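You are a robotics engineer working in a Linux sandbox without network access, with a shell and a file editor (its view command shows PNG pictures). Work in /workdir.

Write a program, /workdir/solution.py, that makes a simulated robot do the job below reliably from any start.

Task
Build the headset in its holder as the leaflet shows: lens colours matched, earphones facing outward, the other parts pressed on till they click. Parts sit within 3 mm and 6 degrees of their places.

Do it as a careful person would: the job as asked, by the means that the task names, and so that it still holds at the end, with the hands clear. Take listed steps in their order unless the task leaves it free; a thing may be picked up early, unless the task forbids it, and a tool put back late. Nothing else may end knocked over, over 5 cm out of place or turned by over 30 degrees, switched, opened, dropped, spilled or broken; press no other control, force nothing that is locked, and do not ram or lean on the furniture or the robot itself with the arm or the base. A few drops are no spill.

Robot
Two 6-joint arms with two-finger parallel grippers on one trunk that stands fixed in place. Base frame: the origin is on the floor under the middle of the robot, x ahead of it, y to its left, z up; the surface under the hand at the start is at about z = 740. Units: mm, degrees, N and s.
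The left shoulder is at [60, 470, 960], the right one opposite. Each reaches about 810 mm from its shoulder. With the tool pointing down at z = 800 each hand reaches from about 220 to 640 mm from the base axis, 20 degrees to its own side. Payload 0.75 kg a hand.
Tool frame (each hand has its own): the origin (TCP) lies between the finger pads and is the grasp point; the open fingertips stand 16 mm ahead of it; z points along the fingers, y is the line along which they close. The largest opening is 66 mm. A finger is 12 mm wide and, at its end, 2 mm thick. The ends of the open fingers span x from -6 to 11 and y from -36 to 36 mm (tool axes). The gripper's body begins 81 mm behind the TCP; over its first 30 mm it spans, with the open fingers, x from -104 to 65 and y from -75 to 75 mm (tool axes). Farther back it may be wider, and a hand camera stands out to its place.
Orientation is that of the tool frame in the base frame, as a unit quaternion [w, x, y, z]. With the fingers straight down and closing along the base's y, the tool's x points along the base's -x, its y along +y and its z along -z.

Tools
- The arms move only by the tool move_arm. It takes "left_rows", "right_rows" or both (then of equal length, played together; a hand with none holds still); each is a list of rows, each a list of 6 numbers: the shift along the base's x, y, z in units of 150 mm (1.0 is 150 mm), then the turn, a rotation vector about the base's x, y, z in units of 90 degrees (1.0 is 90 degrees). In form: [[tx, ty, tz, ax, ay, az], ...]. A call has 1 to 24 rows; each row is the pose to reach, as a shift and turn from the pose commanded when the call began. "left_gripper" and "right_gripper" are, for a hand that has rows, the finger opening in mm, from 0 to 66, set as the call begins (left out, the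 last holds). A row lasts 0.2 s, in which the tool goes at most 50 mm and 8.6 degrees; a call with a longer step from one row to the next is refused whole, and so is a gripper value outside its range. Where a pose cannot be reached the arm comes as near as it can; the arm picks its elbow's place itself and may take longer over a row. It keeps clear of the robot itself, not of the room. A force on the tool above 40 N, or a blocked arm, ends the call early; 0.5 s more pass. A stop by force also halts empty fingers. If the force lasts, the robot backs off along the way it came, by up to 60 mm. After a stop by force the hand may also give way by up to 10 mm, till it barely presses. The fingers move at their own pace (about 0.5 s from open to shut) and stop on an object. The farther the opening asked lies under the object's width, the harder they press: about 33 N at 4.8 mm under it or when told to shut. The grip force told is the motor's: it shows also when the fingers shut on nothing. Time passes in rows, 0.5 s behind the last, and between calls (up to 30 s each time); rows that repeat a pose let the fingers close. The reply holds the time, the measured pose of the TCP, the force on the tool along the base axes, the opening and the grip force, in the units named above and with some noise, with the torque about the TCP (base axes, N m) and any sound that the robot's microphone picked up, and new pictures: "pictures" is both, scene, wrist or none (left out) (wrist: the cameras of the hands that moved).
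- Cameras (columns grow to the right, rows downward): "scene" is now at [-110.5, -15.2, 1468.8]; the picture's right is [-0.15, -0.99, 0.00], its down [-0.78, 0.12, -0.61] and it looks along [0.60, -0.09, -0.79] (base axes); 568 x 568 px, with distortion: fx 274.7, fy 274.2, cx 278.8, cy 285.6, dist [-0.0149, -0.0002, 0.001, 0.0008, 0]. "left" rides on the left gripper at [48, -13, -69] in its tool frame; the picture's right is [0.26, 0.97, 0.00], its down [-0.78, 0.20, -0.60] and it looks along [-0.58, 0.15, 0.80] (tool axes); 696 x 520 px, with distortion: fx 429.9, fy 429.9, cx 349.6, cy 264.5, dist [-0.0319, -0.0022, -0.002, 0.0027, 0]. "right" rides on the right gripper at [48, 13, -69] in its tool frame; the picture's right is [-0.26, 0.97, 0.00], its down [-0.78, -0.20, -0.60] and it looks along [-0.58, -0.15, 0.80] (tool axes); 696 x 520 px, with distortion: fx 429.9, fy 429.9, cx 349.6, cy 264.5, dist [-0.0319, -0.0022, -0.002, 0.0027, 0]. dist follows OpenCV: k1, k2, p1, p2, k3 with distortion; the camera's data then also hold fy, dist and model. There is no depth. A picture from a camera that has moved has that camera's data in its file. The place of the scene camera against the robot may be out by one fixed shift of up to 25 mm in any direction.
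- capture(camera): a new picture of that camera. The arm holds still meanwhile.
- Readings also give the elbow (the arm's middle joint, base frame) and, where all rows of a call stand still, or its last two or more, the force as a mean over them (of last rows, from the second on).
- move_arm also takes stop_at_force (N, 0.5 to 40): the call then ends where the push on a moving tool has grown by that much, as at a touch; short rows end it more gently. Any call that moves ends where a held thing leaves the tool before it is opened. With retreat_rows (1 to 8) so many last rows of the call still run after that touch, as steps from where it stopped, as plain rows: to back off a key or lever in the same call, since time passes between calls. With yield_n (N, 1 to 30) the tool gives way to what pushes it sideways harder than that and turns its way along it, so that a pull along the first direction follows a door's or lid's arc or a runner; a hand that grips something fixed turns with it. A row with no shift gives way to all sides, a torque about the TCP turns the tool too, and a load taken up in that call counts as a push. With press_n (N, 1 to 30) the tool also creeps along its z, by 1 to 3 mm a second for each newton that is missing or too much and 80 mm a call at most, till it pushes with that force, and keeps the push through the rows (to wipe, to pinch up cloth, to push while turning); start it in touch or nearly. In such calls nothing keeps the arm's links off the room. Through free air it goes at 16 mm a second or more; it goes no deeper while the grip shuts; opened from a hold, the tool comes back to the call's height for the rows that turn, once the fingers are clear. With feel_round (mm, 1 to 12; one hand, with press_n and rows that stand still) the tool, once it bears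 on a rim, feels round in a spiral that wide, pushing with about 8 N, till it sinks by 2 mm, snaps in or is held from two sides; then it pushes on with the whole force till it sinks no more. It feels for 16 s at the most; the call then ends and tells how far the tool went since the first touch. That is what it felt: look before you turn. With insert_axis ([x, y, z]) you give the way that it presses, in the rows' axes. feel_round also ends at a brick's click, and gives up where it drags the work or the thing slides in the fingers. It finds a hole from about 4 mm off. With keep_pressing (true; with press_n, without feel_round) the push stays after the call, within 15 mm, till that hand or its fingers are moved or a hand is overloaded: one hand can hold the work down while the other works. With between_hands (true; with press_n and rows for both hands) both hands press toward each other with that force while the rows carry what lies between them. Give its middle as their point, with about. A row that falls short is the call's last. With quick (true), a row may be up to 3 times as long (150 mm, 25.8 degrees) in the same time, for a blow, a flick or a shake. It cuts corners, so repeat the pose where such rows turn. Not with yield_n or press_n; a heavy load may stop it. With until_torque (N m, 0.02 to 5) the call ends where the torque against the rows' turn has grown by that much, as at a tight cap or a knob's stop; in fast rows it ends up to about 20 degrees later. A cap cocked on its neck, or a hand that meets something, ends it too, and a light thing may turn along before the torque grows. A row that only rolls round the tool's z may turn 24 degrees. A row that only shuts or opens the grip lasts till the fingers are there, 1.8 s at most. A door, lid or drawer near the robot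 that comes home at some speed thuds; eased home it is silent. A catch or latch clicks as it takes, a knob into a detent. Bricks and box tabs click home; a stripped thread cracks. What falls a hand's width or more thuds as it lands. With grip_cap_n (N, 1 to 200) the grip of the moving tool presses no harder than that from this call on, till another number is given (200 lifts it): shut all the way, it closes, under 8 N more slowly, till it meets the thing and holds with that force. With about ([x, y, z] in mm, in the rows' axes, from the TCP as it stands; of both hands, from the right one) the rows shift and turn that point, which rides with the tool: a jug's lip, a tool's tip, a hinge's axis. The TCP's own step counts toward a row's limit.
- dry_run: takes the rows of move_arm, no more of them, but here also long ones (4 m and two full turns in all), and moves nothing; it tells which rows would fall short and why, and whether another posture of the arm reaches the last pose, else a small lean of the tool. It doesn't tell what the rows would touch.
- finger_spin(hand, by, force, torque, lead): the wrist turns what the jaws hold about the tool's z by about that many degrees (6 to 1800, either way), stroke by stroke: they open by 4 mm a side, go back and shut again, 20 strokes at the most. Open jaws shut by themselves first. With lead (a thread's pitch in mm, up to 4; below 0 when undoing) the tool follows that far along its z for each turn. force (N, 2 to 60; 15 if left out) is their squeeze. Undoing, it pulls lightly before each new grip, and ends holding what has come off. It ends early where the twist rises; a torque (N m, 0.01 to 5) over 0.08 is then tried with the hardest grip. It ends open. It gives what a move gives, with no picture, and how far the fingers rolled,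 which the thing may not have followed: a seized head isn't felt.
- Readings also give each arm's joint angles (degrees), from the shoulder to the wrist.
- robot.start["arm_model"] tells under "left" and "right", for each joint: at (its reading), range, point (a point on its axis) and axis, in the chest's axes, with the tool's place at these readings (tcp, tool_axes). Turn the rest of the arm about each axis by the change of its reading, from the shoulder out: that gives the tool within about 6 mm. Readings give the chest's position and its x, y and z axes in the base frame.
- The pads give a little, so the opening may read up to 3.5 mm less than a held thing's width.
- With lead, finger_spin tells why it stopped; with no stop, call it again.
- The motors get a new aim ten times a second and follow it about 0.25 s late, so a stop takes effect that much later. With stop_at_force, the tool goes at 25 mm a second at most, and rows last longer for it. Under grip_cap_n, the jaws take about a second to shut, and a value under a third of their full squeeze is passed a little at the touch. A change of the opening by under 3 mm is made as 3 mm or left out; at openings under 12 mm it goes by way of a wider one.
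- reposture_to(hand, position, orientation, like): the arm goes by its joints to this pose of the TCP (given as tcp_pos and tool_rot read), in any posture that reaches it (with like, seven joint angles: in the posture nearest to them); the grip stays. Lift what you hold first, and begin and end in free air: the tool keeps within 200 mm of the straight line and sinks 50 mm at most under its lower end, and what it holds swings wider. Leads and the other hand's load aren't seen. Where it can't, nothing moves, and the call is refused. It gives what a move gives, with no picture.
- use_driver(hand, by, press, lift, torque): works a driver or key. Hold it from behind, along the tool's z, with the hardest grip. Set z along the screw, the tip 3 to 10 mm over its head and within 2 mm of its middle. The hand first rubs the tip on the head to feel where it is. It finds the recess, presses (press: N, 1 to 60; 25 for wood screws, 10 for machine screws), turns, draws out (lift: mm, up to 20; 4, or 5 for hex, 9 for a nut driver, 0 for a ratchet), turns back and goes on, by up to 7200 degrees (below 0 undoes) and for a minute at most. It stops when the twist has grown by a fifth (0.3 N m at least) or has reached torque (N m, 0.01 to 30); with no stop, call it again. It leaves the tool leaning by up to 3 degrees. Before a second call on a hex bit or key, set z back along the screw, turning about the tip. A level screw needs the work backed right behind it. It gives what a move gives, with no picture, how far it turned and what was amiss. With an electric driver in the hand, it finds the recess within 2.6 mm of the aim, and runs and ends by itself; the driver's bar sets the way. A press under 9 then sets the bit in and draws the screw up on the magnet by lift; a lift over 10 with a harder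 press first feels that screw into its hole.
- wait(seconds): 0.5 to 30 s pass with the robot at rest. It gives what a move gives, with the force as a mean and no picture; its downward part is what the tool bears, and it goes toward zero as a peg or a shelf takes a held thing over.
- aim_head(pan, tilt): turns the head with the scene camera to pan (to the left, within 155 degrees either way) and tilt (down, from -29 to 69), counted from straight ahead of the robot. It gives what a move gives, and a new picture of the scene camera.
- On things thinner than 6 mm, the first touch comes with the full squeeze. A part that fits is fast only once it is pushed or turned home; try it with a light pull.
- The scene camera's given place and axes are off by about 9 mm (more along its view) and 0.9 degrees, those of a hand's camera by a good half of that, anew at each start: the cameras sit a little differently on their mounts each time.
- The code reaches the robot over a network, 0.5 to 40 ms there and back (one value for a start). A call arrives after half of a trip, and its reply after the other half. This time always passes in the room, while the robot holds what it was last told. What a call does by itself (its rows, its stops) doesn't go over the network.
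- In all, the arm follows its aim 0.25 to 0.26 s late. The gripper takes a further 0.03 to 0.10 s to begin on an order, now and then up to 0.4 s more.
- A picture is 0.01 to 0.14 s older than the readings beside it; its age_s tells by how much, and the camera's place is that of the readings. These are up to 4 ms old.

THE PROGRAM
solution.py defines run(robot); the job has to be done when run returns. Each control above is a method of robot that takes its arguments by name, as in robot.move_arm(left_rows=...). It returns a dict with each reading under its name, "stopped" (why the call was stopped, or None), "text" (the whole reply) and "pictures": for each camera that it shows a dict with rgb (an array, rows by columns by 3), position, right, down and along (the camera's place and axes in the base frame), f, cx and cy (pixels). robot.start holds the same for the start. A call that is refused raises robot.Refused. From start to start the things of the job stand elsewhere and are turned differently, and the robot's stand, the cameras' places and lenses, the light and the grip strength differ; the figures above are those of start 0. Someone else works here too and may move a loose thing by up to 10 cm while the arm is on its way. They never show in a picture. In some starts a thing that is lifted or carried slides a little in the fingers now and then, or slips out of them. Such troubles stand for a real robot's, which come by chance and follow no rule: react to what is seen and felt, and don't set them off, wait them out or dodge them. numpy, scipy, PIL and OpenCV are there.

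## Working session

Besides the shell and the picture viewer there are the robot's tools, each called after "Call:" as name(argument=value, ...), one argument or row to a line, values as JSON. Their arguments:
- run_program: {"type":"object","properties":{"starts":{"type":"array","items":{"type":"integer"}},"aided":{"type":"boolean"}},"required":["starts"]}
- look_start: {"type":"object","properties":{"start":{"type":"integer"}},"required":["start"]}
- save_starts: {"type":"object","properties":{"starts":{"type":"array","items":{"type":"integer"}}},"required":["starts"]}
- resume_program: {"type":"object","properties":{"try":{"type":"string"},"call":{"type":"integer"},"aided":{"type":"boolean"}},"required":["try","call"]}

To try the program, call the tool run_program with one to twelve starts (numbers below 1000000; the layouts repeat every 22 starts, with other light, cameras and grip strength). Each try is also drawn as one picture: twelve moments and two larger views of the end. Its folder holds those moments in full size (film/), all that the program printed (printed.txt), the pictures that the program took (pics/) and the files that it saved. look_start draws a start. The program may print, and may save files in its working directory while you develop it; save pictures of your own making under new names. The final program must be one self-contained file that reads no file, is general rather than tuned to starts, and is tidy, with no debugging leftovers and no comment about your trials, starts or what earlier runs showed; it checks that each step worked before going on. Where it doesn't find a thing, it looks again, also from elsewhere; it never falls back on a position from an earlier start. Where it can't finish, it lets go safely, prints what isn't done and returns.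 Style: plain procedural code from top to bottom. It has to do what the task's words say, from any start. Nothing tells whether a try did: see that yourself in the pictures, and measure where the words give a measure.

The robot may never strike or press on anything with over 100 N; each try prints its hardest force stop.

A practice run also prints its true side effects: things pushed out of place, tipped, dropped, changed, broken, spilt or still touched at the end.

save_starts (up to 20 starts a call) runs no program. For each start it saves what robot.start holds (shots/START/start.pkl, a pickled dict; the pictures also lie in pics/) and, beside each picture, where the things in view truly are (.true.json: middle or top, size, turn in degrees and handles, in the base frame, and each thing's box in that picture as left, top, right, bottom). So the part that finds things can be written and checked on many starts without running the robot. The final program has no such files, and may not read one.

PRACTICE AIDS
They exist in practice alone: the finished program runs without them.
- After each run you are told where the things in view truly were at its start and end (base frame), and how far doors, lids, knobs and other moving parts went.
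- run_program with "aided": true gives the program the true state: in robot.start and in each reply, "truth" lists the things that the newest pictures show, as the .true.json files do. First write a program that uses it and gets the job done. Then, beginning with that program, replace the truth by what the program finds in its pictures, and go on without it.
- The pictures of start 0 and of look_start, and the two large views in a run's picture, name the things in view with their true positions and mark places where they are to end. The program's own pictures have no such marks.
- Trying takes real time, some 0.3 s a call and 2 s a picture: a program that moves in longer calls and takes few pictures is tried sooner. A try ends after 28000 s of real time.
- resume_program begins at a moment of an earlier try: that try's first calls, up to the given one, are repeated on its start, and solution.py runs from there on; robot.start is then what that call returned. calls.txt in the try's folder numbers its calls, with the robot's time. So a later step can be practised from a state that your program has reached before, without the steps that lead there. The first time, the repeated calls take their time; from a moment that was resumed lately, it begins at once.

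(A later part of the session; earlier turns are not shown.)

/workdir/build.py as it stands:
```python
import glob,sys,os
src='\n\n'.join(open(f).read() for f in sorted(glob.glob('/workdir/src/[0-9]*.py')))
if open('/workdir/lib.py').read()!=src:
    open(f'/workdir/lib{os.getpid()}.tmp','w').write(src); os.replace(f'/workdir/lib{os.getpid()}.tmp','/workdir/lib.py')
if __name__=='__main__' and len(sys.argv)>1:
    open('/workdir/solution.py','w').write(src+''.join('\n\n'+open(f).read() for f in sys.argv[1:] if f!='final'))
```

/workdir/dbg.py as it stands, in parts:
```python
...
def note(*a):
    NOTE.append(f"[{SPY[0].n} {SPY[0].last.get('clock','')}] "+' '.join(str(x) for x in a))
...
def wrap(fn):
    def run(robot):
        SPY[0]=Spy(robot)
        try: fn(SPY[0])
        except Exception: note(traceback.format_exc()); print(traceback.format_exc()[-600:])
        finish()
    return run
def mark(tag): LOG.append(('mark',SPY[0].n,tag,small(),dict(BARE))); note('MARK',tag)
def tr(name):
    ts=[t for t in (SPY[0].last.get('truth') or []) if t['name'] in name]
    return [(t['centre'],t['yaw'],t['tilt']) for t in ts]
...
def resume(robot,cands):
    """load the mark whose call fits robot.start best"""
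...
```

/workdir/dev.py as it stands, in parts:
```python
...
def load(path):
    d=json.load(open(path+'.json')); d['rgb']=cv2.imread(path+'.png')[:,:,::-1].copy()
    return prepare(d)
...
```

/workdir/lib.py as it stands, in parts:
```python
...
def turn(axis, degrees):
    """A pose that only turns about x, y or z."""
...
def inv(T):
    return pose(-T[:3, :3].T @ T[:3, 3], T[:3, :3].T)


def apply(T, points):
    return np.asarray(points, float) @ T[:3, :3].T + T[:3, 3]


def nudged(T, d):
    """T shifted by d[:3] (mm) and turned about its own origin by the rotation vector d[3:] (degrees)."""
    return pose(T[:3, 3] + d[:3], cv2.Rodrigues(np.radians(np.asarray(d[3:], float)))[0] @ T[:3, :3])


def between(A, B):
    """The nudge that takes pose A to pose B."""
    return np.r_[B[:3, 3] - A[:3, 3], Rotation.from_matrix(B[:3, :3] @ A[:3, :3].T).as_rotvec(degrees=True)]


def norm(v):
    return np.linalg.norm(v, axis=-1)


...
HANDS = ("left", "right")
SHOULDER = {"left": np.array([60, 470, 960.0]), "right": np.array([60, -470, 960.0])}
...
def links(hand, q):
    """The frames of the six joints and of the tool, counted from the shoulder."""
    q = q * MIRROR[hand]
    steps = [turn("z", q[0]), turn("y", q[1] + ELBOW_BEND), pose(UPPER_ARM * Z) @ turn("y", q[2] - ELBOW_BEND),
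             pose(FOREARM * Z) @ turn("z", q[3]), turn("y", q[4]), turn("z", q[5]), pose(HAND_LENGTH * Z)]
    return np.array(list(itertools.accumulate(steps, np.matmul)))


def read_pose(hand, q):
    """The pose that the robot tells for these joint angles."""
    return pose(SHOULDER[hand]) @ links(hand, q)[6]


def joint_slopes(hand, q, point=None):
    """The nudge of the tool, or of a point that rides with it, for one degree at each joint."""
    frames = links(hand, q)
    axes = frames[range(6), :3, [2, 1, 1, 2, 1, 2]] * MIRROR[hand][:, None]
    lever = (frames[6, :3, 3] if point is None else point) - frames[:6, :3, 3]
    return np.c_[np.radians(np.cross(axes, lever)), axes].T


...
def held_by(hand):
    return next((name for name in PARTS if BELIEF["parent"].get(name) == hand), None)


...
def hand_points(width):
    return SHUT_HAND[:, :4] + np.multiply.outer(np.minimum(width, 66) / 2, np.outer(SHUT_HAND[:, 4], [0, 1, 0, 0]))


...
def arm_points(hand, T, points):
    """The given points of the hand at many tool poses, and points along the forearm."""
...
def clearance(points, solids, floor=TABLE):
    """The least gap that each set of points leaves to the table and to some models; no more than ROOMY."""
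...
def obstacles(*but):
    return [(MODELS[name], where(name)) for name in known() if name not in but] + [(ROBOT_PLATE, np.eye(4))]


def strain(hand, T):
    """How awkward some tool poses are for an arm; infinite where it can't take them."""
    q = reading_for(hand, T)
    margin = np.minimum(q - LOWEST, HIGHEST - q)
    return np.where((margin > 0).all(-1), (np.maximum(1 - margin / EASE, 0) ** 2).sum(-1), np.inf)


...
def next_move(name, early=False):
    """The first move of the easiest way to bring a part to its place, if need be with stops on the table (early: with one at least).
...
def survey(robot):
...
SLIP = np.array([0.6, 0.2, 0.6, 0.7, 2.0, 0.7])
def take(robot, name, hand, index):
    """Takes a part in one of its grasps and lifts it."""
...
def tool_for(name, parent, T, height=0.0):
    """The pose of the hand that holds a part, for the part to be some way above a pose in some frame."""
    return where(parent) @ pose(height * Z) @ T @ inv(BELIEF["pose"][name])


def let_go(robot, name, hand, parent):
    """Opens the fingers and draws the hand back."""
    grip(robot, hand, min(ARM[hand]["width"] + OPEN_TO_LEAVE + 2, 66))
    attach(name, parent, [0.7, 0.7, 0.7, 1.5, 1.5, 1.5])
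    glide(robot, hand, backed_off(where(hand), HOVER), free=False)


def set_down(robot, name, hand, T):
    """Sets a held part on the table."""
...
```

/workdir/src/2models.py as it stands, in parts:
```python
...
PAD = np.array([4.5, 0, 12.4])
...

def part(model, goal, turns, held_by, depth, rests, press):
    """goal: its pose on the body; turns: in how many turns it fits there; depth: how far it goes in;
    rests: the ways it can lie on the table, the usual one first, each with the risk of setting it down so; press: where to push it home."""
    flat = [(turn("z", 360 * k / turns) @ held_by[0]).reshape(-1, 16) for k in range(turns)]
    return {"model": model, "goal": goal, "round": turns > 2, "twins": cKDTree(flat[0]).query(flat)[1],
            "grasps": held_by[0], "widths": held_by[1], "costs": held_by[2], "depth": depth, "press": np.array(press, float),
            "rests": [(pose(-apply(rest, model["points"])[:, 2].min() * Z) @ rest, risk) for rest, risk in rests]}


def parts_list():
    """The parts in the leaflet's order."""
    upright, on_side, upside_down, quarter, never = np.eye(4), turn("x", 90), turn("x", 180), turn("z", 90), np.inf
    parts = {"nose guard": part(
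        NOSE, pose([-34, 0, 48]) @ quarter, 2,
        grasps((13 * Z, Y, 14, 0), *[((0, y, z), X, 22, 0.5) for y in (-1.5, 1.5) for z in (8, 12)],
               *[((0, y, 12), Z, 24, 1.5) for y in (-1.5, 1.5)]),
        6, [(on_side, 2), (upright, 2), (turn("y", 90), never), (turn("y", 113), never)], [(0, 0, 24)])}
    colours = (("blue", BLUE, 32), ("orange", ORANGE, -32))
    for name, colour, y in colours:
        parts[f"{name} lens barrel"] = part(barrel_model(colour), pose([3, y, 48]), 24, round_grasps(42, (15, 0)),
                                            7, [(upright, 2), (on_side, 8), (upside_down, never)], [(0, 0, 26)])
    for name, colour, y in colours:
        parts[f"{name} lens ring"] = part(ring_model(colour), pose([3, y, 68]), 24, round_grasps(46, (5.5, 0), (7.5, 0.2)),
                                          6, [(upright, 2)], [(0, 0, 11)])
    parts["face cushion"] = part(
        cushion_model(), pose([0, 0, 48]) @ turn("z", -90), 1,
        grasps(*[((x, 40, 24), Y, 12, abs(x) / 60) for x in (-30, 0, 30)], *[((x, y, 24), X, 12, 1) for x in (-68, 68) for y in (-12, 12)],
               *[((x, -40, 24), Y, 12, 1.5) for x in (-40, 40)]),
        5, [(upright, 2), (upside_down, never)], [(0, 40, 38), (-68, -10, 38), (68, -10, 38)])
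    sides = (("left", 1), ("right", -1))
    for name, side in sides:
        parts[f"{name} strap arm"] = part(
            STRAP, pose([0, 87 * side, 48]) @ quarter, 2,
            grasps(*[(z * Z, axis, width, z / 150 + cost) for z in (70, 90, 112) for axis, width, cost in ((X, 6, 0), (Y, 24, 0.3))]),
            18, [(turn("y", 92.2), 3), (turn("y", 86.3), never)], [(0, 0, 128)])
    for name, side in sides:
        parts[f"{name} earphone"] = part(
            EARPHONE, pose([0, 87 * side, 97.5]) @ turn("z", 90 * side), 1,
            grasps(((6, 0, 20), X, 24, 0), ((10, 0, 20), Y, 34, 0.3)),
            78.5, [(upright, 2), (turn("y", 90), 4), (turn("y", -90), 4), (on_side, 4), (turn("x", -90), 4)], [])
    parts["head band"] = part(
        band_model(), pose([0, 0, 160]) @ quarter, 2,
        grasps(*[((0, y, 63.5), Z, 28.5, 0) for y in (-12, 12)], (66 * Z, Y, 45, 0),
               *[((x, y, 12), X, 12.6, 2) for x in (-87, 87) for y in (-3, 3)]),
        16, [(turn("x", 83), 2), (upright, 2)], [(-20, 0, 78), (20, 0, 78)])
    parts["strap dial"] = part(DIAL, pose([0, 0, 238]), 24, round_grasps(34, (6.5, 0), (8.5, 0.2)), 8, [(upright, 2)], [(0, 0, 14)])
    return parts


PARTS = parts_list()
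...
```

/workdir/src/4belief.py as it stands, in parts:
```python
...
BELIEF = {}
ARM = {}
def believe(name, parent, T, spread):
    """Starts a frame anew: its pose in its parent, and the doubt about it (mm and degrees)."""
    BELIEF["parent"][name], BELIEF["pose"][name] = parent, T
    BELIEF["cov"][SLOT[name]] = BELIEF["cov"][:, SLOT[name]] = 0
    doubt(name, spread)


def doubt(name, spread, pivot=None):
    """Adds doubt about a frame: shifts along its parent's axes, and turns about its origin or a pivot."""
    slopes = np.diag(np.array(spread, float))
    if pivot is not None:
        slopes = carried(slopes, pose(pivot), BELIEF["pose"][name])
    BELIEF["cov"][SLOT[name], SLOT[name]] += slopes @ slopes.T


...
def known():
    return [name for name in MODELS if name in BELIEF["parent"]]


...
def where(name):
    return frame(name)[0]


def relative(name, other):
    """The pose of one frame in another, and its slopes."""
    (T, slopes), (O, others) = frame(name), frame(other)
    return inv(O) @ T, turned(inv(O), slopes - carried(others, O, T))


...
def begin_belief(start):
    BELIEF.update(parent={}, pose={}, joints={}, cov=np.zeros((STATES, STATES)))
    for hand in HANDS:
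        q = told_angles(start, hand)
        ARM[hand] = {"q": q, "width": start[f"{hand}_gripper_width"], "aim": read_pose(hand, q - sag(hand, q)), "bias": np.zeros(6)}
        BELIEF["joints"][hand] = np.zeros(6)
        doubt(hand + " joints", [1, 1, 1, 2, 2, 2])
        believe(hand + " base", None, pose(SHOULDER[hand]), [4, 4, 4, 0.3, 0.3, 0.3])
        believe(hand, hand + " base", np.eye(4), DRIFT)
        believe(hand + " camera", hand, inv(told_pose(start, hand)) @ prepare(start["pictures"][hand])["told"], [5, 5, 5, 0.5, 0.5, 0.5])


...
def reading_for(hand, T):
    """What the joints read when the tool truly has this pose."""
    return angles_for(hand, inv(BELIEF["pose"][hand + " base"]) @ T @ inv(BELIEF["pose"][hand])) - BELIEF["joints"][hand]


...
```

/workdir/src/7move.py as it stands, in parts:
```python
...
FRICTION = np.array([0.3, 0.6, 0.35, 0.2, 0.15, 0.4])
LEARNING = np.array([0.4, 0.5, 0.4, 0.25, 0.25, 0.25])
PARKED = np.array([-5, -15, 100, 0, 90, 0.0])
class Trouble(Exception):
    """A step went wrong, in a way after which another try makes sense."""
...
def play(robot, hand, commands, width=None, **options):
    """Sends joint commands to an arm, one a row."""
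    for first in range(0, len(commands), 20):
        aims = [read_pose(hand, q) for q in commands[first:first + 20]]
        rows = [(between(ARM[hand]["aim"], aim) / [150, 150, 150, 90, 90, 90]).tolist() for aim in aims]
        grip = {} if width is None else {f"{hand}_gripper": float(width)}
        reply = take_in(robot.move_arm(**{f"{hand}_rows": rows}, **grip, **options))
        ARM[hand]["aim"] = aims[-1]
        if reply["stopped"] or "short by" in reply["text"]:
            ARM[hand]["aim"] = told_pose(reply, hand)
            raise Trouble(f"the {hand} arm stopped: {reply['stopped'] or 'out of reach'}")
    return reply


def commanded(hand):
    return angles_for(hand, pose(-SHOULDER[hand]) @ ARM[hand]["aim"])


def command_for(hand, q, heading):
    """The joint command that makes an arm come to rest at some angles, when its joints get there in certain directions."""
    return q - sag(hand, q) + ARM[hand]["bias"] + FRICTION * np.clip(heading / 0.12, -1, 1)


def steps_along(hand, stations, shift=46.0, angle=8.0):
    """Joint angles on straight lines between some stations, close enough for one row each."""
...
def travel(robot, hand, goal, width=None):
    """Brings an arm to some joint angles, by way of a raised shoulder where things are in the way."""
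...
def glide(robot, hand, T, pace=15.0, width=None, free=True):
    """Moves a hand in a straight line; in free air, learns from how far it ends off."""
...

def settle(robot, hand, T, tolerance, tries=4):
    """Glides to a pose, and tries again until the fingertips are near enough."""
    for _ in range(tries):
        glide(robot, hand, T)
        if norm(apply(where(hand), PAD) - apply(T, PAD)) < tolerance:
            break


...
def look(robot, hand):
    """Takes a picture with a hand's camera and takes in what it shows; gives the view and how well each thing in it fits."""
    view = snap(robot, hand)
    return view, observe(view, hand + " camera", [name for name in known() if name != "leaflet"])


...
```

```bash
cd /workdir; python3 - <<'EOF'
import pickle
d=pickle.load(open('shots/0/start.pkl','rb'))
for j in d['arm_model']['left']['joints'] if 'joints' in d['arm_model']['left'] else d['arm_model']['left'].items(): print(j)
EOF
python3 - <<'EOF'
s=open('src/2models.py').read()
s=s.replace('''def part(model, goal, turns, held_by, depth, rests, press):
    """goal: its pose on the body; turns: in how many turns it fits there; depth: how far it goes in;
''','''def part(model, goal, turns, held_by, depth, mouth, rests, press):
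    """goal: its pose on the body; turns: in how many turns it fits there; depth: how far it goes in;
    mouth: the half sizes of its joint along the body's x and y, below zero where it goes over a peg;
''').replace('''"depth": depth, "press": np.array(press, float),
''','''"depth": depth,
            "mouth": np.array(mouth, float), "press": np.array(press, float),
''')
s=s.replace("        6, [(on_side, 2), (upright","        6, (7, 11), [(on_side, 2), (upright")
s=s.replace("7, [(upright, 2), (on_side, 8)","7, (21, 21), [(upright, 2), (on_side, 8)")
s=s.replace("6, [(upright, 2)], [(0, 0, 11)]","6, (-18.5, -18.5), [(upright, 2)], [(0, 0, 11)]")
s=s.replace("5, [(upright, 2), (upside_down, never)], [(0, 40","5, (46, 74), [(upright, 2), (upside_down, never)], [(0, 40")
s=s.replace('18, [(turn("y", 92.2)','18, (12, 3), [(turn("y", 92.2)')
s=s.replace("78.5, [(upright","78.5, (-12, -3), [(upright")
s=s.replace('16, [(turn("x", 83)','16, (-12, -90), [(turn("x", 83)')
s=s.replace("8, [(upright, 2)], [(0, 0, 14)]","8, (-5, -5), [(upright, 2)], [(0, 0, 14)]")
open('src/2models.py','w').write(s)
s=open('src/7move.py').read()
s=s.replace('''LEARNING =''','''SOFTNESS = np.array([0.65, 0.2, 0.2, 1.3, 0.75, 1.3])
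LEARNING =''')
s=s.replace('''def settle(''','''def bear(robot, hand, tools, forces, point):
    """Leads a hand through some poses, one a row, while a point that rides with it pushes with some forces."""
    path, commands = reading_for(hand, np.array(tools)), []
    for before, q, force in zip([ARM[hand]["q"], *path], path, forces):
        slopes = joint_slopes(hand, q, apply(links(hand, q)[6], point))
        sinking = np.linalg.solve(slopes, np.r_[0, 0, -1, 0, 0, 0])
        commands.append(command_for(hand, q, 4 * (q - before) + sinking) + SOFTNESS * np.degrees(slopes[:3].T @ force) / 1000)
    return play(robot, hand, steps_along(hand, [commanded(hand)] + commands) + commands[-1:])


def settle(''')
s=s.replace("""    for first in range(0, len(commands), 20):
        aims = [read_pose(hand, q) for q in commands[first:first + 20]]""","""    for first in range(0, len(commands), 24):
        aims = [read_pose(hand, q) for q in commands[first:first + 24]]""")
s=s.replace("""        ARM[hand]["aim"] = aims[-1]
""","""        ARM[hand]["aim"] = aims[-1]
        ARM[hand]["clicked"] |= "snap" in reply.get("heard", "")
""")
open('src/7move.py','w').write(s)
s=open('src/4belief.py').read()
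s=s.replace('''"bias": np.zeros(6)}''','''"bias": np.zeros(6), "clicked": False}''')
open('src/4belief.py','w').write(s)
EOF
cat > src/9fit.py <<'EOF'
# ---------------------------------------------------------------- fitting a part
# The joints are too soft to aim a part into a socket with half a millimetre of play. So the part is leant, set on the rim
# beside its place, slid along until its low side is caught, and only then set straight and pressed home.

ASIDE = 2.5


def leant(name, way):
    """The lean (rotation vector, degrees) with which a part is slid in some direction, and how much that raises it."""
    mouth = PARTS[name]["mouth"]
    if PARTS[name]["round"]:
        slope, raised = way * np.clip(2.0 / mouth, -0.19, 0.19), 0.0
    else:
        slope = np.sign(way) * np.clip(1.3 / mouth, -0.11, 0.11) * [1, name != "head band"]
        raised = np.ptp(np.abs(slope * mouth))
    return np.degrees([-slope[1], slope[0], 0]), raised


def off_place(T, shift, lean):
    return nudged(T, np.r_[shift, lean])


def ways_to_slide(name, hand, T):
    """Level directions in which to slide a part into its place, the best first."""
    outward = (where("body") @ T)[:2, 3] - SHOULDER[hand][:2]
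    outward /= norm(outward)
    if PARTS[name]["round"]:
        ways = np.array([apply(turn("z", a), [*outward, 0])[:2] for a in (0, 180, 40, -40, 140, -140)])
    else:
        ways = np.array([(1, 1), (1, -1), (-1, 1), (-1, -1)], float)
    tools = np.array([tool_for(name, "body", off_place(T, [*(-ASIDE * way), PARTS[name]["depth"]], leant(name, way)[0])) for way in ways])
    gaps = clearance(arm_points(hand, tools, hand_points(ARM[hand]["width"])), obstacles(name))
    along = ways @ outward / norm(ways)
    return ways[np.argsort(strain(hand, tools) + (np.maximum(4 - gaps, 0) / 2) ** 2 + 2 * (1 - np.abs(along)) - 0.2 * along)]


def off_by(name, T):
    return between(T, relative(name, "body")[0])


def catch(robot, name, hand, T, way):
    """Sets a held part on the rim of its place and slides it in."""
    depth, (lean, raised), (down, across) = PARTS[name]["depth"], leant(name, way), GENTLE.get(name.split()[-1], (6, 4))
    start = np.r_[-ASIDE * way, depth + raised]
    glide(robot, hand, tool_for(name, "body", off_place(T, start + 7 * Z, lean)))
    look(robot, hand)
    settle(robot, hand, tool_for(name, "body", off_place(T, start + 3 * Z, lean)), 1.5, 2)
    note('  ready', way, lean, off_by(name, T))
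    rows = np.arange(1, 21)
    sunk, loaded, slid, straight = (np.interp(rows, span, [0, 1]) for span in ((0, 3), (3, 6), (6, 13), (13, 20)))
    tools = [tool_for(name, "body", off_place(T, np.r_[way * (s * (ASIDE + 1) - ASIDE), start[2] + 3 - 3.5 * d - r * raised], lean * (1 - r)))
             for d, s, r in zip(sunk, slid, straight)]
    forces = [np.r_[across * s * way / norm(way), -down * n] for n, s in zip(loaded, slid)]
    for a, b in ((0, 6), (6, 13), (13, 20)):
        r = bear(robot, hand, tools[a:b], forces[a:b], BELIEF["pose"][name][:3, 3])
        note('  catch', b, off_by(name, T), r[hand + '_ft_force'])
    look(robot, hand)
    note('  seen', off_by(name, T), tr(name), tr('headset body'))


GENTLE = {"arm": (4, 1.5), "earphone": (4, 2), "band": (5, 2), "dial": (5, 2)}


def sink(robot, name, hand, T, height, force):
    """Leads a held part down to some height above its place, rocking it a little, while the push grows to some force."""
    now = off_by(name, T)[2]
    count = 6 + int(abs(now - height) / 5)
    rock = min(1.0, 25 / np.abs(PARTS[name]["mouth"]).max())
    tools = [tool_for(name, "body", off_place(T, (now + (height - now) * t) * Z, rock * np.sin(np.pi * t) * np.r_[np.cos(7 * t), np.sin(7 * t), 0]))
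             for t in np.linspace(0, 1, count + 1)[1:]]
    r = bear(robot, hand, tools, [-force * min(1, 0.6 + k / 8) * Z for k in range(count)], BELIEF["pose"][name][:3, 3])
    note('  sink', round(height, 1), force, off_by(name, T), r[hand + '_ft_force'], r.get('heard', ''))


def fit(robot, name, hand, T):
    """Brings a held part to its place and presses it home."""
    depth = PARTS[name]["depth"]
    travel(robot, hand, reading_for(hand, tool_for(name, "body", T, depth + 25)))
    doubt(name, SLIP / 2, PAD)
    look(robot, hand)
    mark('hover ' + name)
    ARM[hand]["clicked"] = False
    ways = ways_to_slide(name, hand, T)
    for way in ways[[0, 0, 1, 1, 2]]:
        catch(robot, name, hand, T, way)
        sink(robot, name, hand, T, depth - 2, 7)
        if depth > 10 and off_by(name, T)[2] < depth - 2:
            sink(robot, name, hand, T, 5, 4)
        for force in (12, 18, 24, 30) if len(PARTS[name]["press"]) else (6,):
            if not ARM[hand]["clicked"] and (force < 15 or off_by(name, T)[2] < depth - 1):
                sink(robot, name, hand, T, off_by(name, T)[2] - 1, force)
        if ARM[hand]["clicked"] or off_by(name, T)[2] < 2:
            sink(robot, name, hand, T, 0, 3)
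            look(robot, hand)
            note('  home', off_by(name, T), tr(name), tr('headset body'))
            let_go(robot, name, hand, "body")
            believe(name, "body", T, [0.3, 0.3, 0.3, 0.7, 0.7, 0.7])
            look(robot, hand)
            note('  left', off_by(name, T), tr(name), tr('headset body'))
            return
        look(robot, hand)
        note('  failed', off_by(name, T), tr(name), tr('headset body'))
        glide(robot, hand, tool_for(name, "body", T, depth + 10), free=False)
        doubt(name, SLIP / 2, PAD)
    raise Trouble(f"the {name} doesn't go in")
EOF
cat > e6.py <<'EOF'
def main(robot):
    if robot.start['clock']>1:
        tag=resume(robot,RUNS)
        for h in HANDS: ARM[h]['clicked']=False
    else:
        begin_belief(robot.start); survey(robot); note('missing',[n for n in PARTS if n not in known()]); mark('surveyed')
    for name in PARTS:
        if name not in known() or BELIEF['parent'][name]=='body': continue
        try:
            if BELIEF['parent'][name] in HANDS:
                hand=BELIEF['parent'][name]; R=relative(name,'body')[0]; n=len(PARTS[name]['twins'])
                T=min((PARTS[name]['goal']@turn('z',360*k/n) for k in range(n)),key=lambda G:norm(between(G,R)[3:]))
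            else:
              mark('begin '+name)
              for k in range(4):
                cost,hand,i,par,T=next_move(name); note('PLAN',name,round(cost,2),hand,i,par)
                if not np.isfinite(cost): raise Trouble('no way')
                take(robot,name,hand,i); note('held',ARM[hand]['width'],between(inv(PARTS[name]['grasps'][i]),BELIEF['pose'][name]))
                if par: break
                set_down(robot,name,hand,T); note('set down',name in known() and between(T,where(name)),tr(name))
            fit(robot,name,hand,T); print(name[:12],end=', ')
        except Trouble as e:
            note('TROUBLE',e); print('TROUBLE',e)
            if held_by(hand): return
RUNS=['010_start0','010_start5','010_start21']
run=wrap(main)
EOF
python3 build.py dbg.py e6.py
```

```text
('at', [54.8, 30.34, 0.01, 63.44, 0.04, 87.64, 54.42])
('range', [[-175.0, 175.0], [-104.0, 70.0], [0.0, 0.0], [2.0, 178.0], [-175.0, 175.0], [-105.0, 126.0], [-175.0, 175.0]])
('point', [[60.0, 470.0, -48.0], [60.0, 470.0, 0.0], [60.0, 470.0, 0.0], [177.0, 304.2, 228.8], [292.0, 141.1, 215.6], [349.5, 59.5, 209.0], [348.0, 61.6, 104.3]])
('axis', [[0.0, 0.0, -1.0], [0.8172, 0.5764, 0.0], [0.0, 0.0, 0.0], [0.8172, 0.5764, 0.0], [-0.5751, 0.8154, 0.066], [0.8171, 0.5764, -0.0007], [0.0148, -0.0198, 0.9997]])
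('slides', [False, False, False, False, False, False, False])
('tcp', [346.6, 63.5, 9.4])
('tool_axes', [[-0.9999, 0.0056, 0.0142], [0.0059, 0.9998, 0.0198], [-0.014, 0.0198, -0.9997]])
```

Call:
run_program(
  starts=[0,5,21,2],
  aided=true,
)

```text
start 0: the program ran to its end; ended at 538 s after 352 calls; force stops 1, the hardest at 47 N; side effects: none; picture: runs/014_start0/film.png
truly, at the start (base frame, mm): earphone middle [572.0, -159.0, 758.0], turned 63.0 degrees; earphone middle [314.0, -343.0, 758.0], turned 162.0 degrees; nose guard middle [361.0, -223.0, 747.0], turned 111.0 degrees; blue lens barrel middle [518.0, 152.0, 753.0], turned 31.0 degrees; orange lens barrel middle [330.0, -45.0, 753.0], turned 179.0 degrees; blue lens ring middle [381.0, 231.0, 745.0], turned -108.0 degrees; orange lens ring middle [238.0, -53.0, 745.0], turned -36.0 degrees; face cushion middle [372.0, 78.0, 759.0], turned -161.0 degrees; strap arm middle [367.0, -293.0, 808.0], turned 0.0 degrees; strap arm middle [427.0, -293.0, 808.0], turned 0.0 degrees; head band middle [545.0, -463.0, 761.0], turned -12.0 degrees; strap dial middle [523.0, -277.0, 747.0], turned -167.0 degrees; headset body middle [447.0, -115.0, 777.0], turned -90.0 degrees; leaflet middle [757.0, -48.0, 873.0], turned -97.0 degrees
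truly, at the end (base frame, mm): earphone middle [539.0, 58.0, 752.0], turned -147.0 degrees; earphone middle [314.0, -343.0, 758.0], turned 162.0 degrees; nose guard middle [413.0, -115.0, 800.0], turned 91.0 degrees; blue lens barrel middle [450.0, -82.0, 801.0], turned 77.0 degrees; orange lens barrel middle [450.0, -146.0, 801.0], turned 180.0 degrees; blue lens ring middle [449.0, -82.0, 814.0], turned 178.0 degrees; orange lens ring middle [450.0, -146.0, 814.0], turned -36.0 degrees; face cushion middle [447.0, -114.0, 808.0], turned -89.0 degrees; strap arm middle [374.0, -293.0, 808.0], turned 0.0 degrees; strap arm middle [434.0, -292.0, 808.0], turned 0.0 degrees; head band middle [447.0, -114.0, 943.0], turned 90.0 degrees; strap dial middle [447.0, -114.0, 985.0], turned 13.0 degrees; headset body middle [447.0, -114.0, 777.0], turned -90.0 degrees; leaflet middle [757.0, -48.0, 873.0], turned -97.0 degrees
nose guard, blue lens ba, orange lens , blue lens ri, orange lens , face cushion, TROUBLE the left strap arm isn't where it was
TROUBLE the right strap arm isn't where it was
left earphon, TROUBLE the right arm stopped: stopped in row 11 (right hand): the force on the tool passed its limit at 47 N (the readings are from after the stop); the commanded pose is now the measured one
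head band, strap dial,

start 5: the program ran to its end; ended at 319 s after 214 calls; force stops 0; side effects: hs cushion is still touched; picture: runs/014_start5/film.png
truly, at the start (base frame, mm): earphone middle [375.0, -43.0, 758.0], turned 154.0 degrees; earphone middle [367.0, -173.0, 758.0], turned -44.0 degrees; nose guard middle [307.0, -122.0, 747.0], turned -11.0 degrees; blue lens barrel middle [370.0, 371.0, 753.0], turned -30.0 degrees; orange lens barrel middle [347.0, 32.0, 753.0], turned -158.0 degrees; blue lens ring middle [291.0, 147.0, 745.0], turned 145.0 degrees; orange lens ring middle [381.0, 109.0, 745.0], turned -156.0 degrees; face cushion middle [416.0, 259.0, 759.0], turned 169.0 degrees; strap arm middle [417.0, -143.0, 808.0], turned 0.0 degrees; strap arm middle [477.0, -143.0, 808.0], turned 0.0 degrees; head band middle [567.0, -194.0, 761.0], turned -92.0 degrees; strap dial middle [300.0, -193.0, 747.0], turned -138.0 degrees; headset body middle [497.0, 35.0, 777.0], turned -90.0 degrees
truly, at the end (base frame, mm): earphone middle [375.0, -43.0, 758.0], turned 154.0 degrees; earphone middle [367.0, -173.0, 758.0], turned -44.0 degrees; nose guard middle [463.0, 35.0, 800.0], turned -89.0 degrees; blue lens barrel middle [500.0, 67.0, 801.0], turned 32.0 degrees; orange lens barrel middle [500.0, 3.0, 801.0], turned 175.0 degrees; blue lens ring middle [500.0, 67.0, 814.0], turned 70.0 degrees; orange lens ring middle [500.0, 3.0, 814.0], turned 65.0 degrees; face cushion middle [415.0, 260.0, 796.0], turned 169.0 degrees; strap arm middle [417.0, -143.0, 808.0], turned 0.0 degrees; strap arm middle [477.0, -143.0, 808.0], turned 0.0 degrees; head band middle [567.0, -194.0, 761.0], turned -92.0 degrees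; strap dial middle [300.0, -193.0, 747.0], turned -138.0 degrees; headset body middle [497.0, 35.0, 777.0], turned -90.0 degrees; short divider middle [557.0, -530.0, 766.0], turned -90.0 degrees; short divider middle [597.0, -530.0, 766.0], turned -90.0 degrees; leaflet middle [811.0, 86.0, 873.0], turned -71.0 degrees
nose guard, blue lens ba, orange lens , blue lens ri, orange lens , TROUBLE the face cushion doesn't sit right in the fingers

start 21: the program ran to its end; ended at 366 s after 240 calls; force stops 0; side effects: hs cushion is still touched; picture: runs/014_start21/film.png
truly, at the start (base frame, mm): earphone middle [311.0, 116.0, 758.0], turned -162.0 degrees; earphone middle [304.0, -70.0, 758.0], turned 139.0 degrees; nose guard middle [340.0, 261.0, 747.0], turned -175.0 degrees; blue lens barrel middle [331.0, 202.0, 753.0], turned -158.0 degrees; orange lens barrel middle [276.0, 26.0, 753.0], turned -130.0 degrees; blue lens ring middle [384.0, -113.0, 745.0], turned 118.0 degrees; orange lens ring middle [372.0, -26.0, 745.0], turned -23.0 degrees; face cushion middle [478.0, 170.0, 759.0], turned -154.0 degrees; strap arm middle [417.0, -243.0, 808.0], turned 0.0 degrees; strap arm middle [477.0, -243.0, 808.0], turned 0.0 degrees; head band middle [606.0, -254.0, 761.0], turned 90.0 degrees; strap dial middle [515.0, -405.0, 747.0], turned 135.0 degrees; headset body middle [497.0, -65.0, 777.0], turned -90.0 degrees
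truly, at the end (base frame, mm): earphone middle [311.0, 116.0, 758.0], turned -162.0 degrees; earphone middle [304.0, -70.0, 758.0], turned 139.0 degrees; nose guard middle [463.0, -66.0, 800.0], turned -91.0 degrees; blue lens barrel middle [500.0, -34.0, 802.0], turned 16.0 degrees; orange lens barrel middle [500.0, -98.0, 801.0], turned -70.0 degrees; blue lens ring middle [500.0, -34.0, 816.0], turned 119.0 degrees; orange lens ring middle [500.0, -98.0, 814.0], turned 143.0 degrees; face cushion middle [477.0, 171.0, 795.0], turned -154.0 degrees; strap arm middle [417.0, -243.0, 808.0], turned 0.0 degrees; strap arm middle [477.0, -243.0, 808.0], turned 0.0 degrees; head band middle [606.0, -254.0, 761.0], turned 90.0 degrees; strap dial middle [515.0, -405.0, 747.0], turned 135.0 degrees; headset body middle [497.0, -66.0, 777.0], turned -90.0 degrees; leaflet middle [791.0, 4.0, 873.0], turned -84.0 degrees; short divider middle [557.0, -630.0, 766.0], turned -90.0 degrees; short divider middle [597.0, -630.0, 766.0], turned -90.0 degrees
nose guard, blue lens ba, orange lens , blue lens ri, orange lens , TROUBLE the face cushion doesn't sit right in the fingers

start 2: the program ran to its end; ended at 564 s after 372 calls; force stops 1, the hardest at 40 N; side effects: hs dial is still touched; picture: runs/014_start2/film.png
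truly, at the start (base frame, mm): earphone middle [448.0, -373.0, 758.0], turned 10.0 degrees; earphone middle [337.0, -417.0, 758.0], turned -110.0 degrees; nose guard middle [394.0, -74.0, 747.0], turned -19.0 degrees; blue lens barrel middle [364.0, -5.0, 753.0], turned -45.0 degrees; orange lens barrel middle [290.0, 25.0, 753.0], turned -110.0 degrees; blue lens ring middle [381.0, -135.0, 745.0], turned -68.0 degrees; orange lens ring middle [293.0, -44.0, 745.0], turned -86.0 degrees; face cushion middle [595.0, 156.0, 759.0], turned 32.0 degrees; strap arm middle [417.0, -293.0, 808.0], turned 0.0 degrees; strap arm middle [477.0, -293.0, 808.0], turned 0.0 degrees; head band middle [534.0, -424.0, 761.0], turned 98.0 degrees; strap dial middle [311.0, -270.0, 747.0], turned 61.0 degrees; headset body middle [497.0, -115.0, 777.0], turned -90.0 degrees; leaflet middle [765.0, -249.0, 873.0], turned -74.0 degrees
truly, at the end (base frame, mm): earphone middle [448.0, -373.0, 758.0], turned 10.0 degrees; earphone middle [472.0, -251.0, 758.0], turned -120.0 degrees; nose guard middle [463.0, -114.0, 800.0], turned 90.0 degrees; blue lens barrel middle [500.0, -82.0, 801.0], turned 15.0 degrees; orange lens barrel middle [500.0, -146.0, 801.0], turned -109.0 degrees; blue lens ring middle [500.0, -82.0, 814.0], turned -7.0 degrees; orange lens ring middle [500.0, -146.0, 814.0], turned -87.0 degrees; face cushion middle [497.0, -114.0, 808.0], turned -90.0 degrees; strap arm middle [497.0, -27.0, 853.0], turned -90.0 degrees; strap arm middle [484.0, -293.0, 808.0], turned 0.0 degrees; head band middle [512.0, -113.0, 859.0], turned 75.0 degrees; strap dial middle [476.0, -125.0, 1100.0], turned -130.0 degrees; headset body middle [497.0, -114.0, 777.0], turned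 -90.0 degrees; leaflet middle [765.0, -249.0, 873.0], turned -74.0 degrees
nose guard, blue lens ba, orange lens , blue lens ri, orange lens , face cushion, left strap a, TROUBLE the right strap arm isn't where it was
TROUBLE the right arm stopped: stopped in row 15 (right hand): the force on the tool passed its limit at 40 N (the readings are from after the stop); the commanded pose is now the measured one
right earpho, head band, TROUBLE the right arm stopped: out of reach
```

```bash
cd /workdir; grep -v ' obs ' runs/014_start0/notes.txt | cut -c1-200 | sed -n 1,150p
```

```text
[45 77.0] missing []
[45 77.0] MARK surveyed
[45 77.0] MARK begin nose guard
[45 77.0] PLAN nose guard 12.28 right 427 None
[58 ] held 21.1 [-0.93  0.03  0.05  0.32 -0.67  0.16]
[65 ] set down [-0.02 -0.94  0.08  0.15  0.1   0.41] [([295.0, -121.0, 747.0], 1.0, 90)]
[65 ] PLAN nose guard 5.57 right 390 None
[77 ] held 21.1 [-0.71 -0.18  1.09 -1.69 -5.05 -0.83]
[85 ] set down [-0.75  0.14  0.06 -0.08  0.21 -2.99] [([533.0, -390.0, 752.0], -2.0, 0)]
[85 ] PLAN nose guard 0.65 right 12 body
[94 ] held 13.1 [ 0.03  0.03 -0.45 -0.99 -0.29 -0.23]
[96 ] MARK hover nose guard
[100 181.0]   ready [1. 1.] [-6.3  6.3  0. ] [-2.75 -3.39  8.85 -6.25  6.25 -0.  ]
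[101 182.9]   catch 6 [-2.58 -3.15  6.95 -6.5   6.37  0.03] [-4.5, -4.0, 7.7]
[102 185.1]   catch 13 [ 0.75  0.52  2.52 -6.55  6.6  -0.03] [-8.7, -8.1, 3.8]
[103 187.2]   catch 20 [ 1.32  1.41  1.39 -0.37  0.12 -0.14] [3.0, 3.4, 1.5]
[104 ]   seen [ 0.68  0.9   0.82 -0.11  0.13 -0.39] [([414.0, -114.0, 801.0], 90.0, 1)] [([448.0, -114.0, 777.0], -90.0, 0)]
[105 189.7]   sink 4 7 [ 0.07  0.35  0.8  -0.17 -0.12 -0.11] [-2.0, -1.9, 5.0] 
[106 191.7]   sink -0.2 12 [ 0.57  0.82  0.53 -0.01 -0.18 -0.22] [-3.7, -3.9, 12.8] 
[107 193.6]   sink -0.5 18 [ 0.55  0.5  -0.71 -0.22 -0.04 -0.03] [-5.0, -5.5, 19.3] snap
[108 195.6]   sink 0 3 [ 0.29  0.31 -0.56 -0.02 -0.16 -0.23] [-4.0, -5.6, 4.0] 
[109 ]   home [ 0.38  0.33 -0.34  0.15 -0.19 -0.34] [([414.0, -114.0, 800.0], 91.0, 0)] [([448.0, -114.0, 777.0], -90.0, 0)]
[112 ]   left [0.21 0.25 0.43 0.66 0.49 0.52] [([414.0, -114.0, 800.0], 91.0, 0)] [([448.0, -114.0, 777.0], -90.0, 0)]
[112 ] MARK begin blue lens barrel
[112 ] PLAN blue lens barrel 2.37 left 976 body
[123 ] held 40.3 [ 0.42 -0.03 -0.9   0.58  0.56  0.33]
[125 ] MARK hover blue lens barrel
[128 218.2]   ready [-0.57  0.82] [-4.48 -3.12  0.  ] [ 1.9  -1.18  9.27 -4.5  -3.22  0.22]
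[129 220.1]   catch 6 [ 0.24 -1.37  5.18 -4.38 -3.19 -0.49] [1.7, -1.0, 6.4]
[130 222.3]   catch 13 [-2.01  0.88  5.32 -4.4  -3.26 -0.44] [3.9, -6.1, -0.5]
[131 224.4]   catch 20 [-1.68  1.38  4.78  0.04 -0.37  0.08] [-0.7, 0.2, 2.9]
[132 ]   seen [-0.66  0.07  4.1   0.15 -0.09  0.26] [([449.0, -82.0, 806.0], 78.0, 2)] [([446.0, -114.0, 777.0], -90.0, 0)]
[133 226.8]   sink 5 7 [-0.87  0.43  3.97  0.24 -0.36 -0.1 ] [-2.8, 0.9, -1.9] 
[134 228.8]   sink 3.0 12 [-0.74 -0.02  3.28  0.13 -0.43 -0.16] [6.6, -10.0, 7.2] 
[135 230.7]   sink 2.3 18 [-0.75  0.06  2.9   0.13 -0.33 -0.36] [4.1, -8.5, 8.0] 
[136 232.7]   sink 1.9 24 [-0.71 -0.21  2.17  0.36 -0.29 -0.35] [10.0, -14.7, 13.9] 
[137 234.6]   sink 1.2 30 [-0.87 -0.04  0.05  0.37 -0.9  -0.27] [4.5, -8.9, 15.2] snap
[138 236.8]   sink 0 3 [-0.71  0.15  0.48 -0.17 -0.35 -0.33] [0.9, -4.5, -2.8] 
[139 ]   home [-0.18 -0.04  0.06 -0.12 -0.04 -0.31] [([449.0, -82.0, 802.0], 77.0, 2)] [([446.0, -114.0, 777.0], -90.0, 0)]
[142 ]   left [ 0.06  0.57  0.37 -0.28 -0.39 -0.03] [([449.0, -82.0, 802.0], 77.0, 2)] [([446.0, -114.0, 777.0], -90.0, 0)]
[142 ] MARK begin orange lens barrel
[142 ] PLAN orange lens barrel 0.22 right 684 body
[153 ] held 40.5 [-0.85 -0.21 -2.45  0.22 -0.61  0.01]
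[155 ] MARK hover orange lens barrel
[158 261.0]   ready [0.77 0.64] [-3.51  4.18  0.  ] [-1.33 -1.49  9.27 -3.58  4.15 -0.03]
[159 262.9]   catch 6 [ 0.01 -0.8   6.42 -3.28  3.74  0.2 ] [0.0, -0.3, 4.8]
[160 265.1]   catch 13 [ 1.37  0.23  5.77 -3.65  4.15  0.18] [-9.1, -9.2, 6.6]
[161 267.2]   catch 20 [ 1.33  0.01  4.29 -0.2   0.1   0.06] [4.8, 2.4, 3.8]
[162 ]   seen [ 0.03  0.18  4.17 -0.25  0.01  0.21] [([450.0, -146.0, 805.0], 179.0, 1)] [([447.0, -114.0, 777.0], -90.0, 0)]
[163 269.5]   sink 5 7 [-0.13  0.08  3.66 -0.12 -0.04  0.23] [-4.7, -5.5, 6.4] 
[164 271.5]   sink 2.7 12 [-0.11  0.08  2.67 -0.17 -0.06  0.21] [-5.0, -4.5, 12.2] 
[165 273.4]   sink 1.7 18 [-0.03  0.18  0.15 -0.26  0.06  0.31] [-2.6, -4.1, 17.1] snap
[166 275.4]   sink 0 3 [ 0.23  0.32  0.31 -0.09 -0.1   0.08] [-6.7, -5.1, 5.0] 
[167 ]   home [ 0.02  0.14  0.42 -0.05 -0.13  0.18] [([451.0, -146.0, 801.0], 179.0, 0)] [([448.0, -114.0, 777.0], -90.0, 0)]
[170 ]   left [-0.15  0.08  0.36 -0.2   0.58 -0.05] [([451.0, -146.0, 801.0], 179.0, 0)] [([448.0, -114.0, 777.0], -90.0, 0)]
[170 ] MARK begin blue lens ring
[170 ] PLAN blue lens ring 3.18 left 1928 body
[180 ] held 43.9 [-0.1   0.21 -0.19  0.04 -0.06  0.1 ]
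[182 ] MARK hover blue lens ring
[186 298.7]   ready [ 0.57 -0.82] [-5.08 -3.54  0.  ] [-1.05  2.91  8.12 -4.9  -3.73 -0.01]
[187 300.7]   catch 6 [-2.55  1.87  5.98 -5.33 -3.61 -0.34] [1.1, -1.4, 4.3]
[188 302.8]   catch 13 [-0.56  0.27  5.16 -4.67 -3.57 -0.42] [-5.9, 8.5, 4.7]
[189 304.9]   catch 20 [-0.81  0.69  2.68  0.15  0.28 -0.12] [-6.6, 10.4, 1.4]
[190 ]   seen [-0.28  0.72  2.78  0.07  0.14 -0.17] [([450.0, -81.0, 816.0], 177.0, 0)] [([447.0, -114.0, 777.0], -90.0, 0)]
[191 307.2]   sink 4 7 [-1.21  0.88  2.97  0.07  0.09 -0.33] [5.4, -10.5, 0.1] 
[192 309.2]   sink 2.0 12 [-1.14  0.7   2.24 -0.28  0.28 -0.03] [4.9, -9.8, 4.3] 
[193 311.1]   sink 1.2 18 [-1.32  0.76  1.47 -0.04  0.34 -0.05] [0.1, -1.0, 9.3] 
[194 313.1]   sink 0.5 24 [-1.22  0.64  0.87  0.1   0.35 -0.08] [4.4, -6.2, 14.8] 
[195 315.0]   sink -0.1 30 [-1.56  0.11 -0.14 -0.21  0.35  0.07] [4.9, -6.9, 16.8] snap
[196 317.2]   sink 0 3 [-1.35  0.42  0.57 -0.03  0.02 -0.06] [2.1, -4.0, -2.4] 
[197 ]   home [-0.26  0.27  0.6  -0.2  -0.08 -0.21] [([449.0, -82.0, 814.0], 178.0, 1)] [([446.0, -114.0, 777.0], -90.0, 0)]
[200 ]   left [ 0.04  0.21  0.62 -0.54 -0.7   0.05] [([449.0, -82.0, 814.0], 178.0, 1)] [([446.0, -114.0, 777.0], -90.0, 0)]
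[200 ] MARK begin orange lens ring
[200 ] PLAN orange lens ring 1.02 right 1812 body
[211 ] held 44.6 [-0.01 -0.23  0.49  0.36 -1.23  0.03]
[213 ] MARK hover orange lens ring
[216 343.8]   ready [0.77 0.64] [ 3.99 -4.74  0.  ] [-1.94 -1.05  9.75  4.13 -4.98  0.16]
[217 345.8]   catch 6 [-2.24 -1.37  5.22  3.98 -4.69 -0.04] [-3.0, -2.0, 6.4]
[218 347.9]   catch 13 [-0.11  0.17  3.58  3.74 -4.48  0.01] [-6.7, -4.4, 5.8]
[219 350.1]   catch 20 [ 0.17  0.09  2.24 -0.16  0.21  0.12] [-6.9, -5.8, 2.5]
[220 ]   seen [-0.03  0.12  2.36 -0.13 -0.11  0.24] [([449.0, -146.0, 815.0], -36.0, 2)] [([446.0, -114.0, 777.0], -90.0, 0)]
[221 352.9]   sink 4 7 [-0.7  -0.74  2.15 -0.18  0.14  0.05] [-4.3, -4.1, 4.5] 
[222 354.8]   sink 1.1 12 [ 0.16 -0.19  1.44 -0.14  0.14  0.13] [-5.2, -4.6, 12.5] 
[223 356.8]   sink 0.4 18 [ 0.18 -0.24  1.16 -0.02 -0.22 -0.06] [-3.8, -3.2, 17.2] 
[224 358.7]   sink 0.2 24 [ 0.01 -0.36  0.07 -0.15 -0.24 -0.11] [-4.5, -3.1, 20.6] snap
[225 360.6]   sink 0 3 [-0.1  -0.31  0.54 -0.01 -0.24 -0.05] [-4.9, -4.7, 4.0] 
[226 ]   home [ 0.06  0.09  0.34  0.   -0.12  0.06] [([449.0, -146.0, 813.0], -36.0, 0)] [([446.0, -114.0, 777.0], -90.0, 0)]
[229 ]   left [ 0.01  0.21  0.58 -0.08 -0.03  0.04] [([449.0, -146.0, 814.0], -36.0, 0)] [([446.0, -114.0, 777.0], -90.0, 0)]
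[229 ] MARK begin face cushion
[229 ] PLAN face cushion 0.16 right 109 body
[238 ] held 8.2 [-2.67 -1.38  0.76  3.57 -4.59 -0.67]
[241 ] MARK hover face cushion
[245 387.5]   ready [1. 1.] [-1.01  1.62  0.  ] [-1.86 -2.13  8.88 -0.87  1.75 -0.17]
[246 389.4]   catch 6 [-1.37 -2.77  1.56 -1.13  1.38  0.31] [2.9, 2.1, 4.2]
[247 391.6]   catch 13 [-0.1  -1.5   0.67 -1.53  1.85  0.09] [-8.8, -8.5, 3.8]
[248 393.7]   catch 20 [ 1.05 -0.31  0.97 -0.44  0.13  0.29] [6.5, 2.1, 1.3]
[249 ]   seen [ 0.01 -0.68  1.25 -0.35 -0.02  0.56] [([448.0, -114.0, 810.0], -90.0, 2)] [([448.0, -114.0, 777.0], -90.0, 0)]
[250 396.3]   sink 3 7 [-0.71 -1.67 -0.51 -0.54  0.1   0.06] [-2.1, -3.9, 4.2] 
[251 398.2]   sink -1.5 12 [-0.09 -1.41 -2.36 -0.46 -0.23  0.43] [-3.5, -3.0, 12.4] 
[252 400.2]   sink -3.4 18 [ 0.59 -1.33 -3.23 -0.51 -0.5   0.55] [-3.8, -2.5, 16.8] 
[253 402.1]   sink -4.2 24 [ 0.76 -1.38 -4.12 -0.55 -0.59  0.57] [-5.0, -3.2, 20.5] 
[254 404.1]   sink -5.1 30 [ 0.93 -1.6  -4.47 -0.81 -0.69  0.88] [-7.3, -5.3, 27.1] 
[255 406.0]   sink 0 3 [-1.36 -1.7  -1.71 -0.35  0.02  0.24] [-3.0, -4.0, 3.1] 
[256 ]   home [-0.62 -1.22 -1.85 -0.37 -0.18  0.2 ] [([446.0, -115.0, 809.0], -91.0, 0)] [([447.0, -115.0, 777.0], -91.0, 0)]
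[259 ]   left [-0.67 -0.5   0.75 -0.18 -0.16 -0.43] [([447.0, -115.0, 808.0], -91.0, 0)] [([447.0, -115.0, 777.0], -91.0, 0)]
[259 ] MARK begin left strap arm
[259 ] PLAN left strap arm 0.77 right 13 body
[261 ] TROUBLE the left strap arm isn't where it was
[261 ] MARK begin right strap arm
[261 ] PLAN right strap arm 0.58 right 12 body
[263 ] TROUBLE the right strap arm isn't where it was
[263 ] MARK begin left earphone
[263 ] PLAN left earphone 0.85 right 182 body
[274 ] held 32.9 [ 0.11 -0.4   0.1   0.88 -0.    0.  ]
[276 ] MARK hover left earphone
[280 432.6]   ready [1. 1.] [ 6.3  -6.21  0.  ] [-3.87 -3.1  80.73  6.3  -5.93  0.03]
[281 434.5]   catch 6 [-2.91 -4.18 77.32  6.07 -6.31  0.12] [0.4, -0.1, 0.7]
[282 436.7]   catch 13 [ 1.16 -0.1  74.4   6.   -6.32  0.21] [-0.4, -1.6, 1.0]
[283 438.8]   catch 20 [ 1.82 -0.39 72.97 -0.5  -0.01 -0.29] [-9.3, -8.3, -1.2]
[284 ]   seen [ 1.82 -0.52 73.02 -0.56  0.08 -0.22] [([448.0, -23.0, 928.0], 90.0, 0), ([314.0, -343.0, 758.0], 162.0, 0)] [([447.0, -115.0, 777.0], -91.0, 0)]
[285 441.2]   sink 76.5 7 [-3.06 -3.61 62.7  -1.54  0.81  0.25] [-5.8, -7.0, -2.1] 
[286 445.3]   sink 5 4 [ 0.02 -2.33  0.28 -0.68 -0.05  0.12] [2.5, 0.3, 1.5] 
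[287 447.3]   sink -0.7 6 [-3.07 -3.93 -8.71 -1.18  0.69  0.36] [-6.7, -7.4, -0.6] 
[288 449.4]   sink 0 3 [-2.85 -2.68 -8.91 -0.91  0.45  0.29] [-4.4, -4.8, -0.4] 
[289 ]   home [-3.3  -2.92 -8.44 -0.94  0.41  0.55] [([444.0, -25.0, 846.0], 90.0, 0), ([314.0, -343.0, 758.0], 162.0, 0)] [([447.0, -115.0, 777.0], -91.0, 0)]
[292 ]   left [ 0. -0.  0. -0.  0.  0.] [([539.0, 58.0, 752.0], -147.0, 90), ([314.0, -343.0, 758.0], 162.0, 0)] [([447.0, -115.0, 777.0], -91.0, 0)]
[292 ] MARK begin right earphone
[292 ] PLAN right earphone 0.47 right 180 body
[293 455.6] TROUBLE the right arm stopped: stopped in row 11 (right hand): the force on the tool passed its limit at 47 N (the readings are from after the stop); the commanded pose is now the measured
[293 455.6] MARK begin head band
[293 455.6] PLAN head band 3.02 right 168 body
[302 ] held 29.1 [ 0.74 -0.09 -1.58 -0.84 -0.1   0.08]
[304 ] MARK hover head band
[308 472.6]   ready [1. 1.] [ 0.   -6.21  0.  ] [-1.22 -4.39 18.88 -0.14 -5.97 -0.12]
[309 474.6]   catch 6 [-2.52 -4.3   8.78  0.2  -5.15 -0.28] [-0.2, -1.3, 1.4]
[310 476.7]   catch 13 [ 0.3   1.88  8.13 -0.38 -5.02  0.22] [-3.2, -5.2, 0.5]
[311 478.9]   catch 20 [-1.76  1.18  4.32 -0.67  1.35  0.15] [-0.4, -0.3, -5.8]
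[312 ]   seen [-1.76  1.18  4.32 -0.67  1.35  0.15] [([446.0, -112.0, 948.0], 90.0, 1)] [([447.0, -115.0, 777.0], -91.0, 0)]
[313 481.3]   sink 14 7 [-1.97 -0.39  1.74 -0.21  1.7  -0.03] [1.0, 2.5, -5.3] 
[314 483.2]   sink 5 4 [-1.22 -0.26  0.72  0.02  0.69  0.02] [-0.7, -1.4, -2.6] 
[315 485.1]   sink -0.3 12 [-0.19  0.35 -0.19  0.21  0.48 -0.4 ] [-5.0, -5.3, 16.1] 
[316 487.1]   sink -1.2 18 [-0.5   0.58 -0.91  0.35  0.61 -0.21] [-3.8, -5.6, 17.4] snap
[317 489.1]   sink 0 3 [-0.1   0.5  -0.53  0.23  0.29 -0.2 ] [-0.8, -0.1, 1.1] 
[318 ]   home [-0.1   0.5  -0.53  0.23  0.29 -0.2 ] [([447.0, -114.0, 943.0], 90.0, 0)] [([447.0, -114.0, 777.0], -90.0, 0)]
[321 ]   left [-0. -0.  0. -0.  0.  0.] [([447.0, -114.0, 943.0], 90.0, 0)] [([447.0, -114.0, 777.0], -90.0, 0)]
[321 ] MARK begin strap dial
[321 ] PLAN strap dial 0.62 right 1836 body
[333 ] held 33.1 [ 0.58 -0.35 -0.57  1.62  1.14 -0.28]
[336 ] MARK hover strap dial
[340 519.6]   ready [0.73 0.68] [ 7.42 -7.97  0.  ] [-1.74 -3.83 11.79  7.25 -7.76 -0.41]
```

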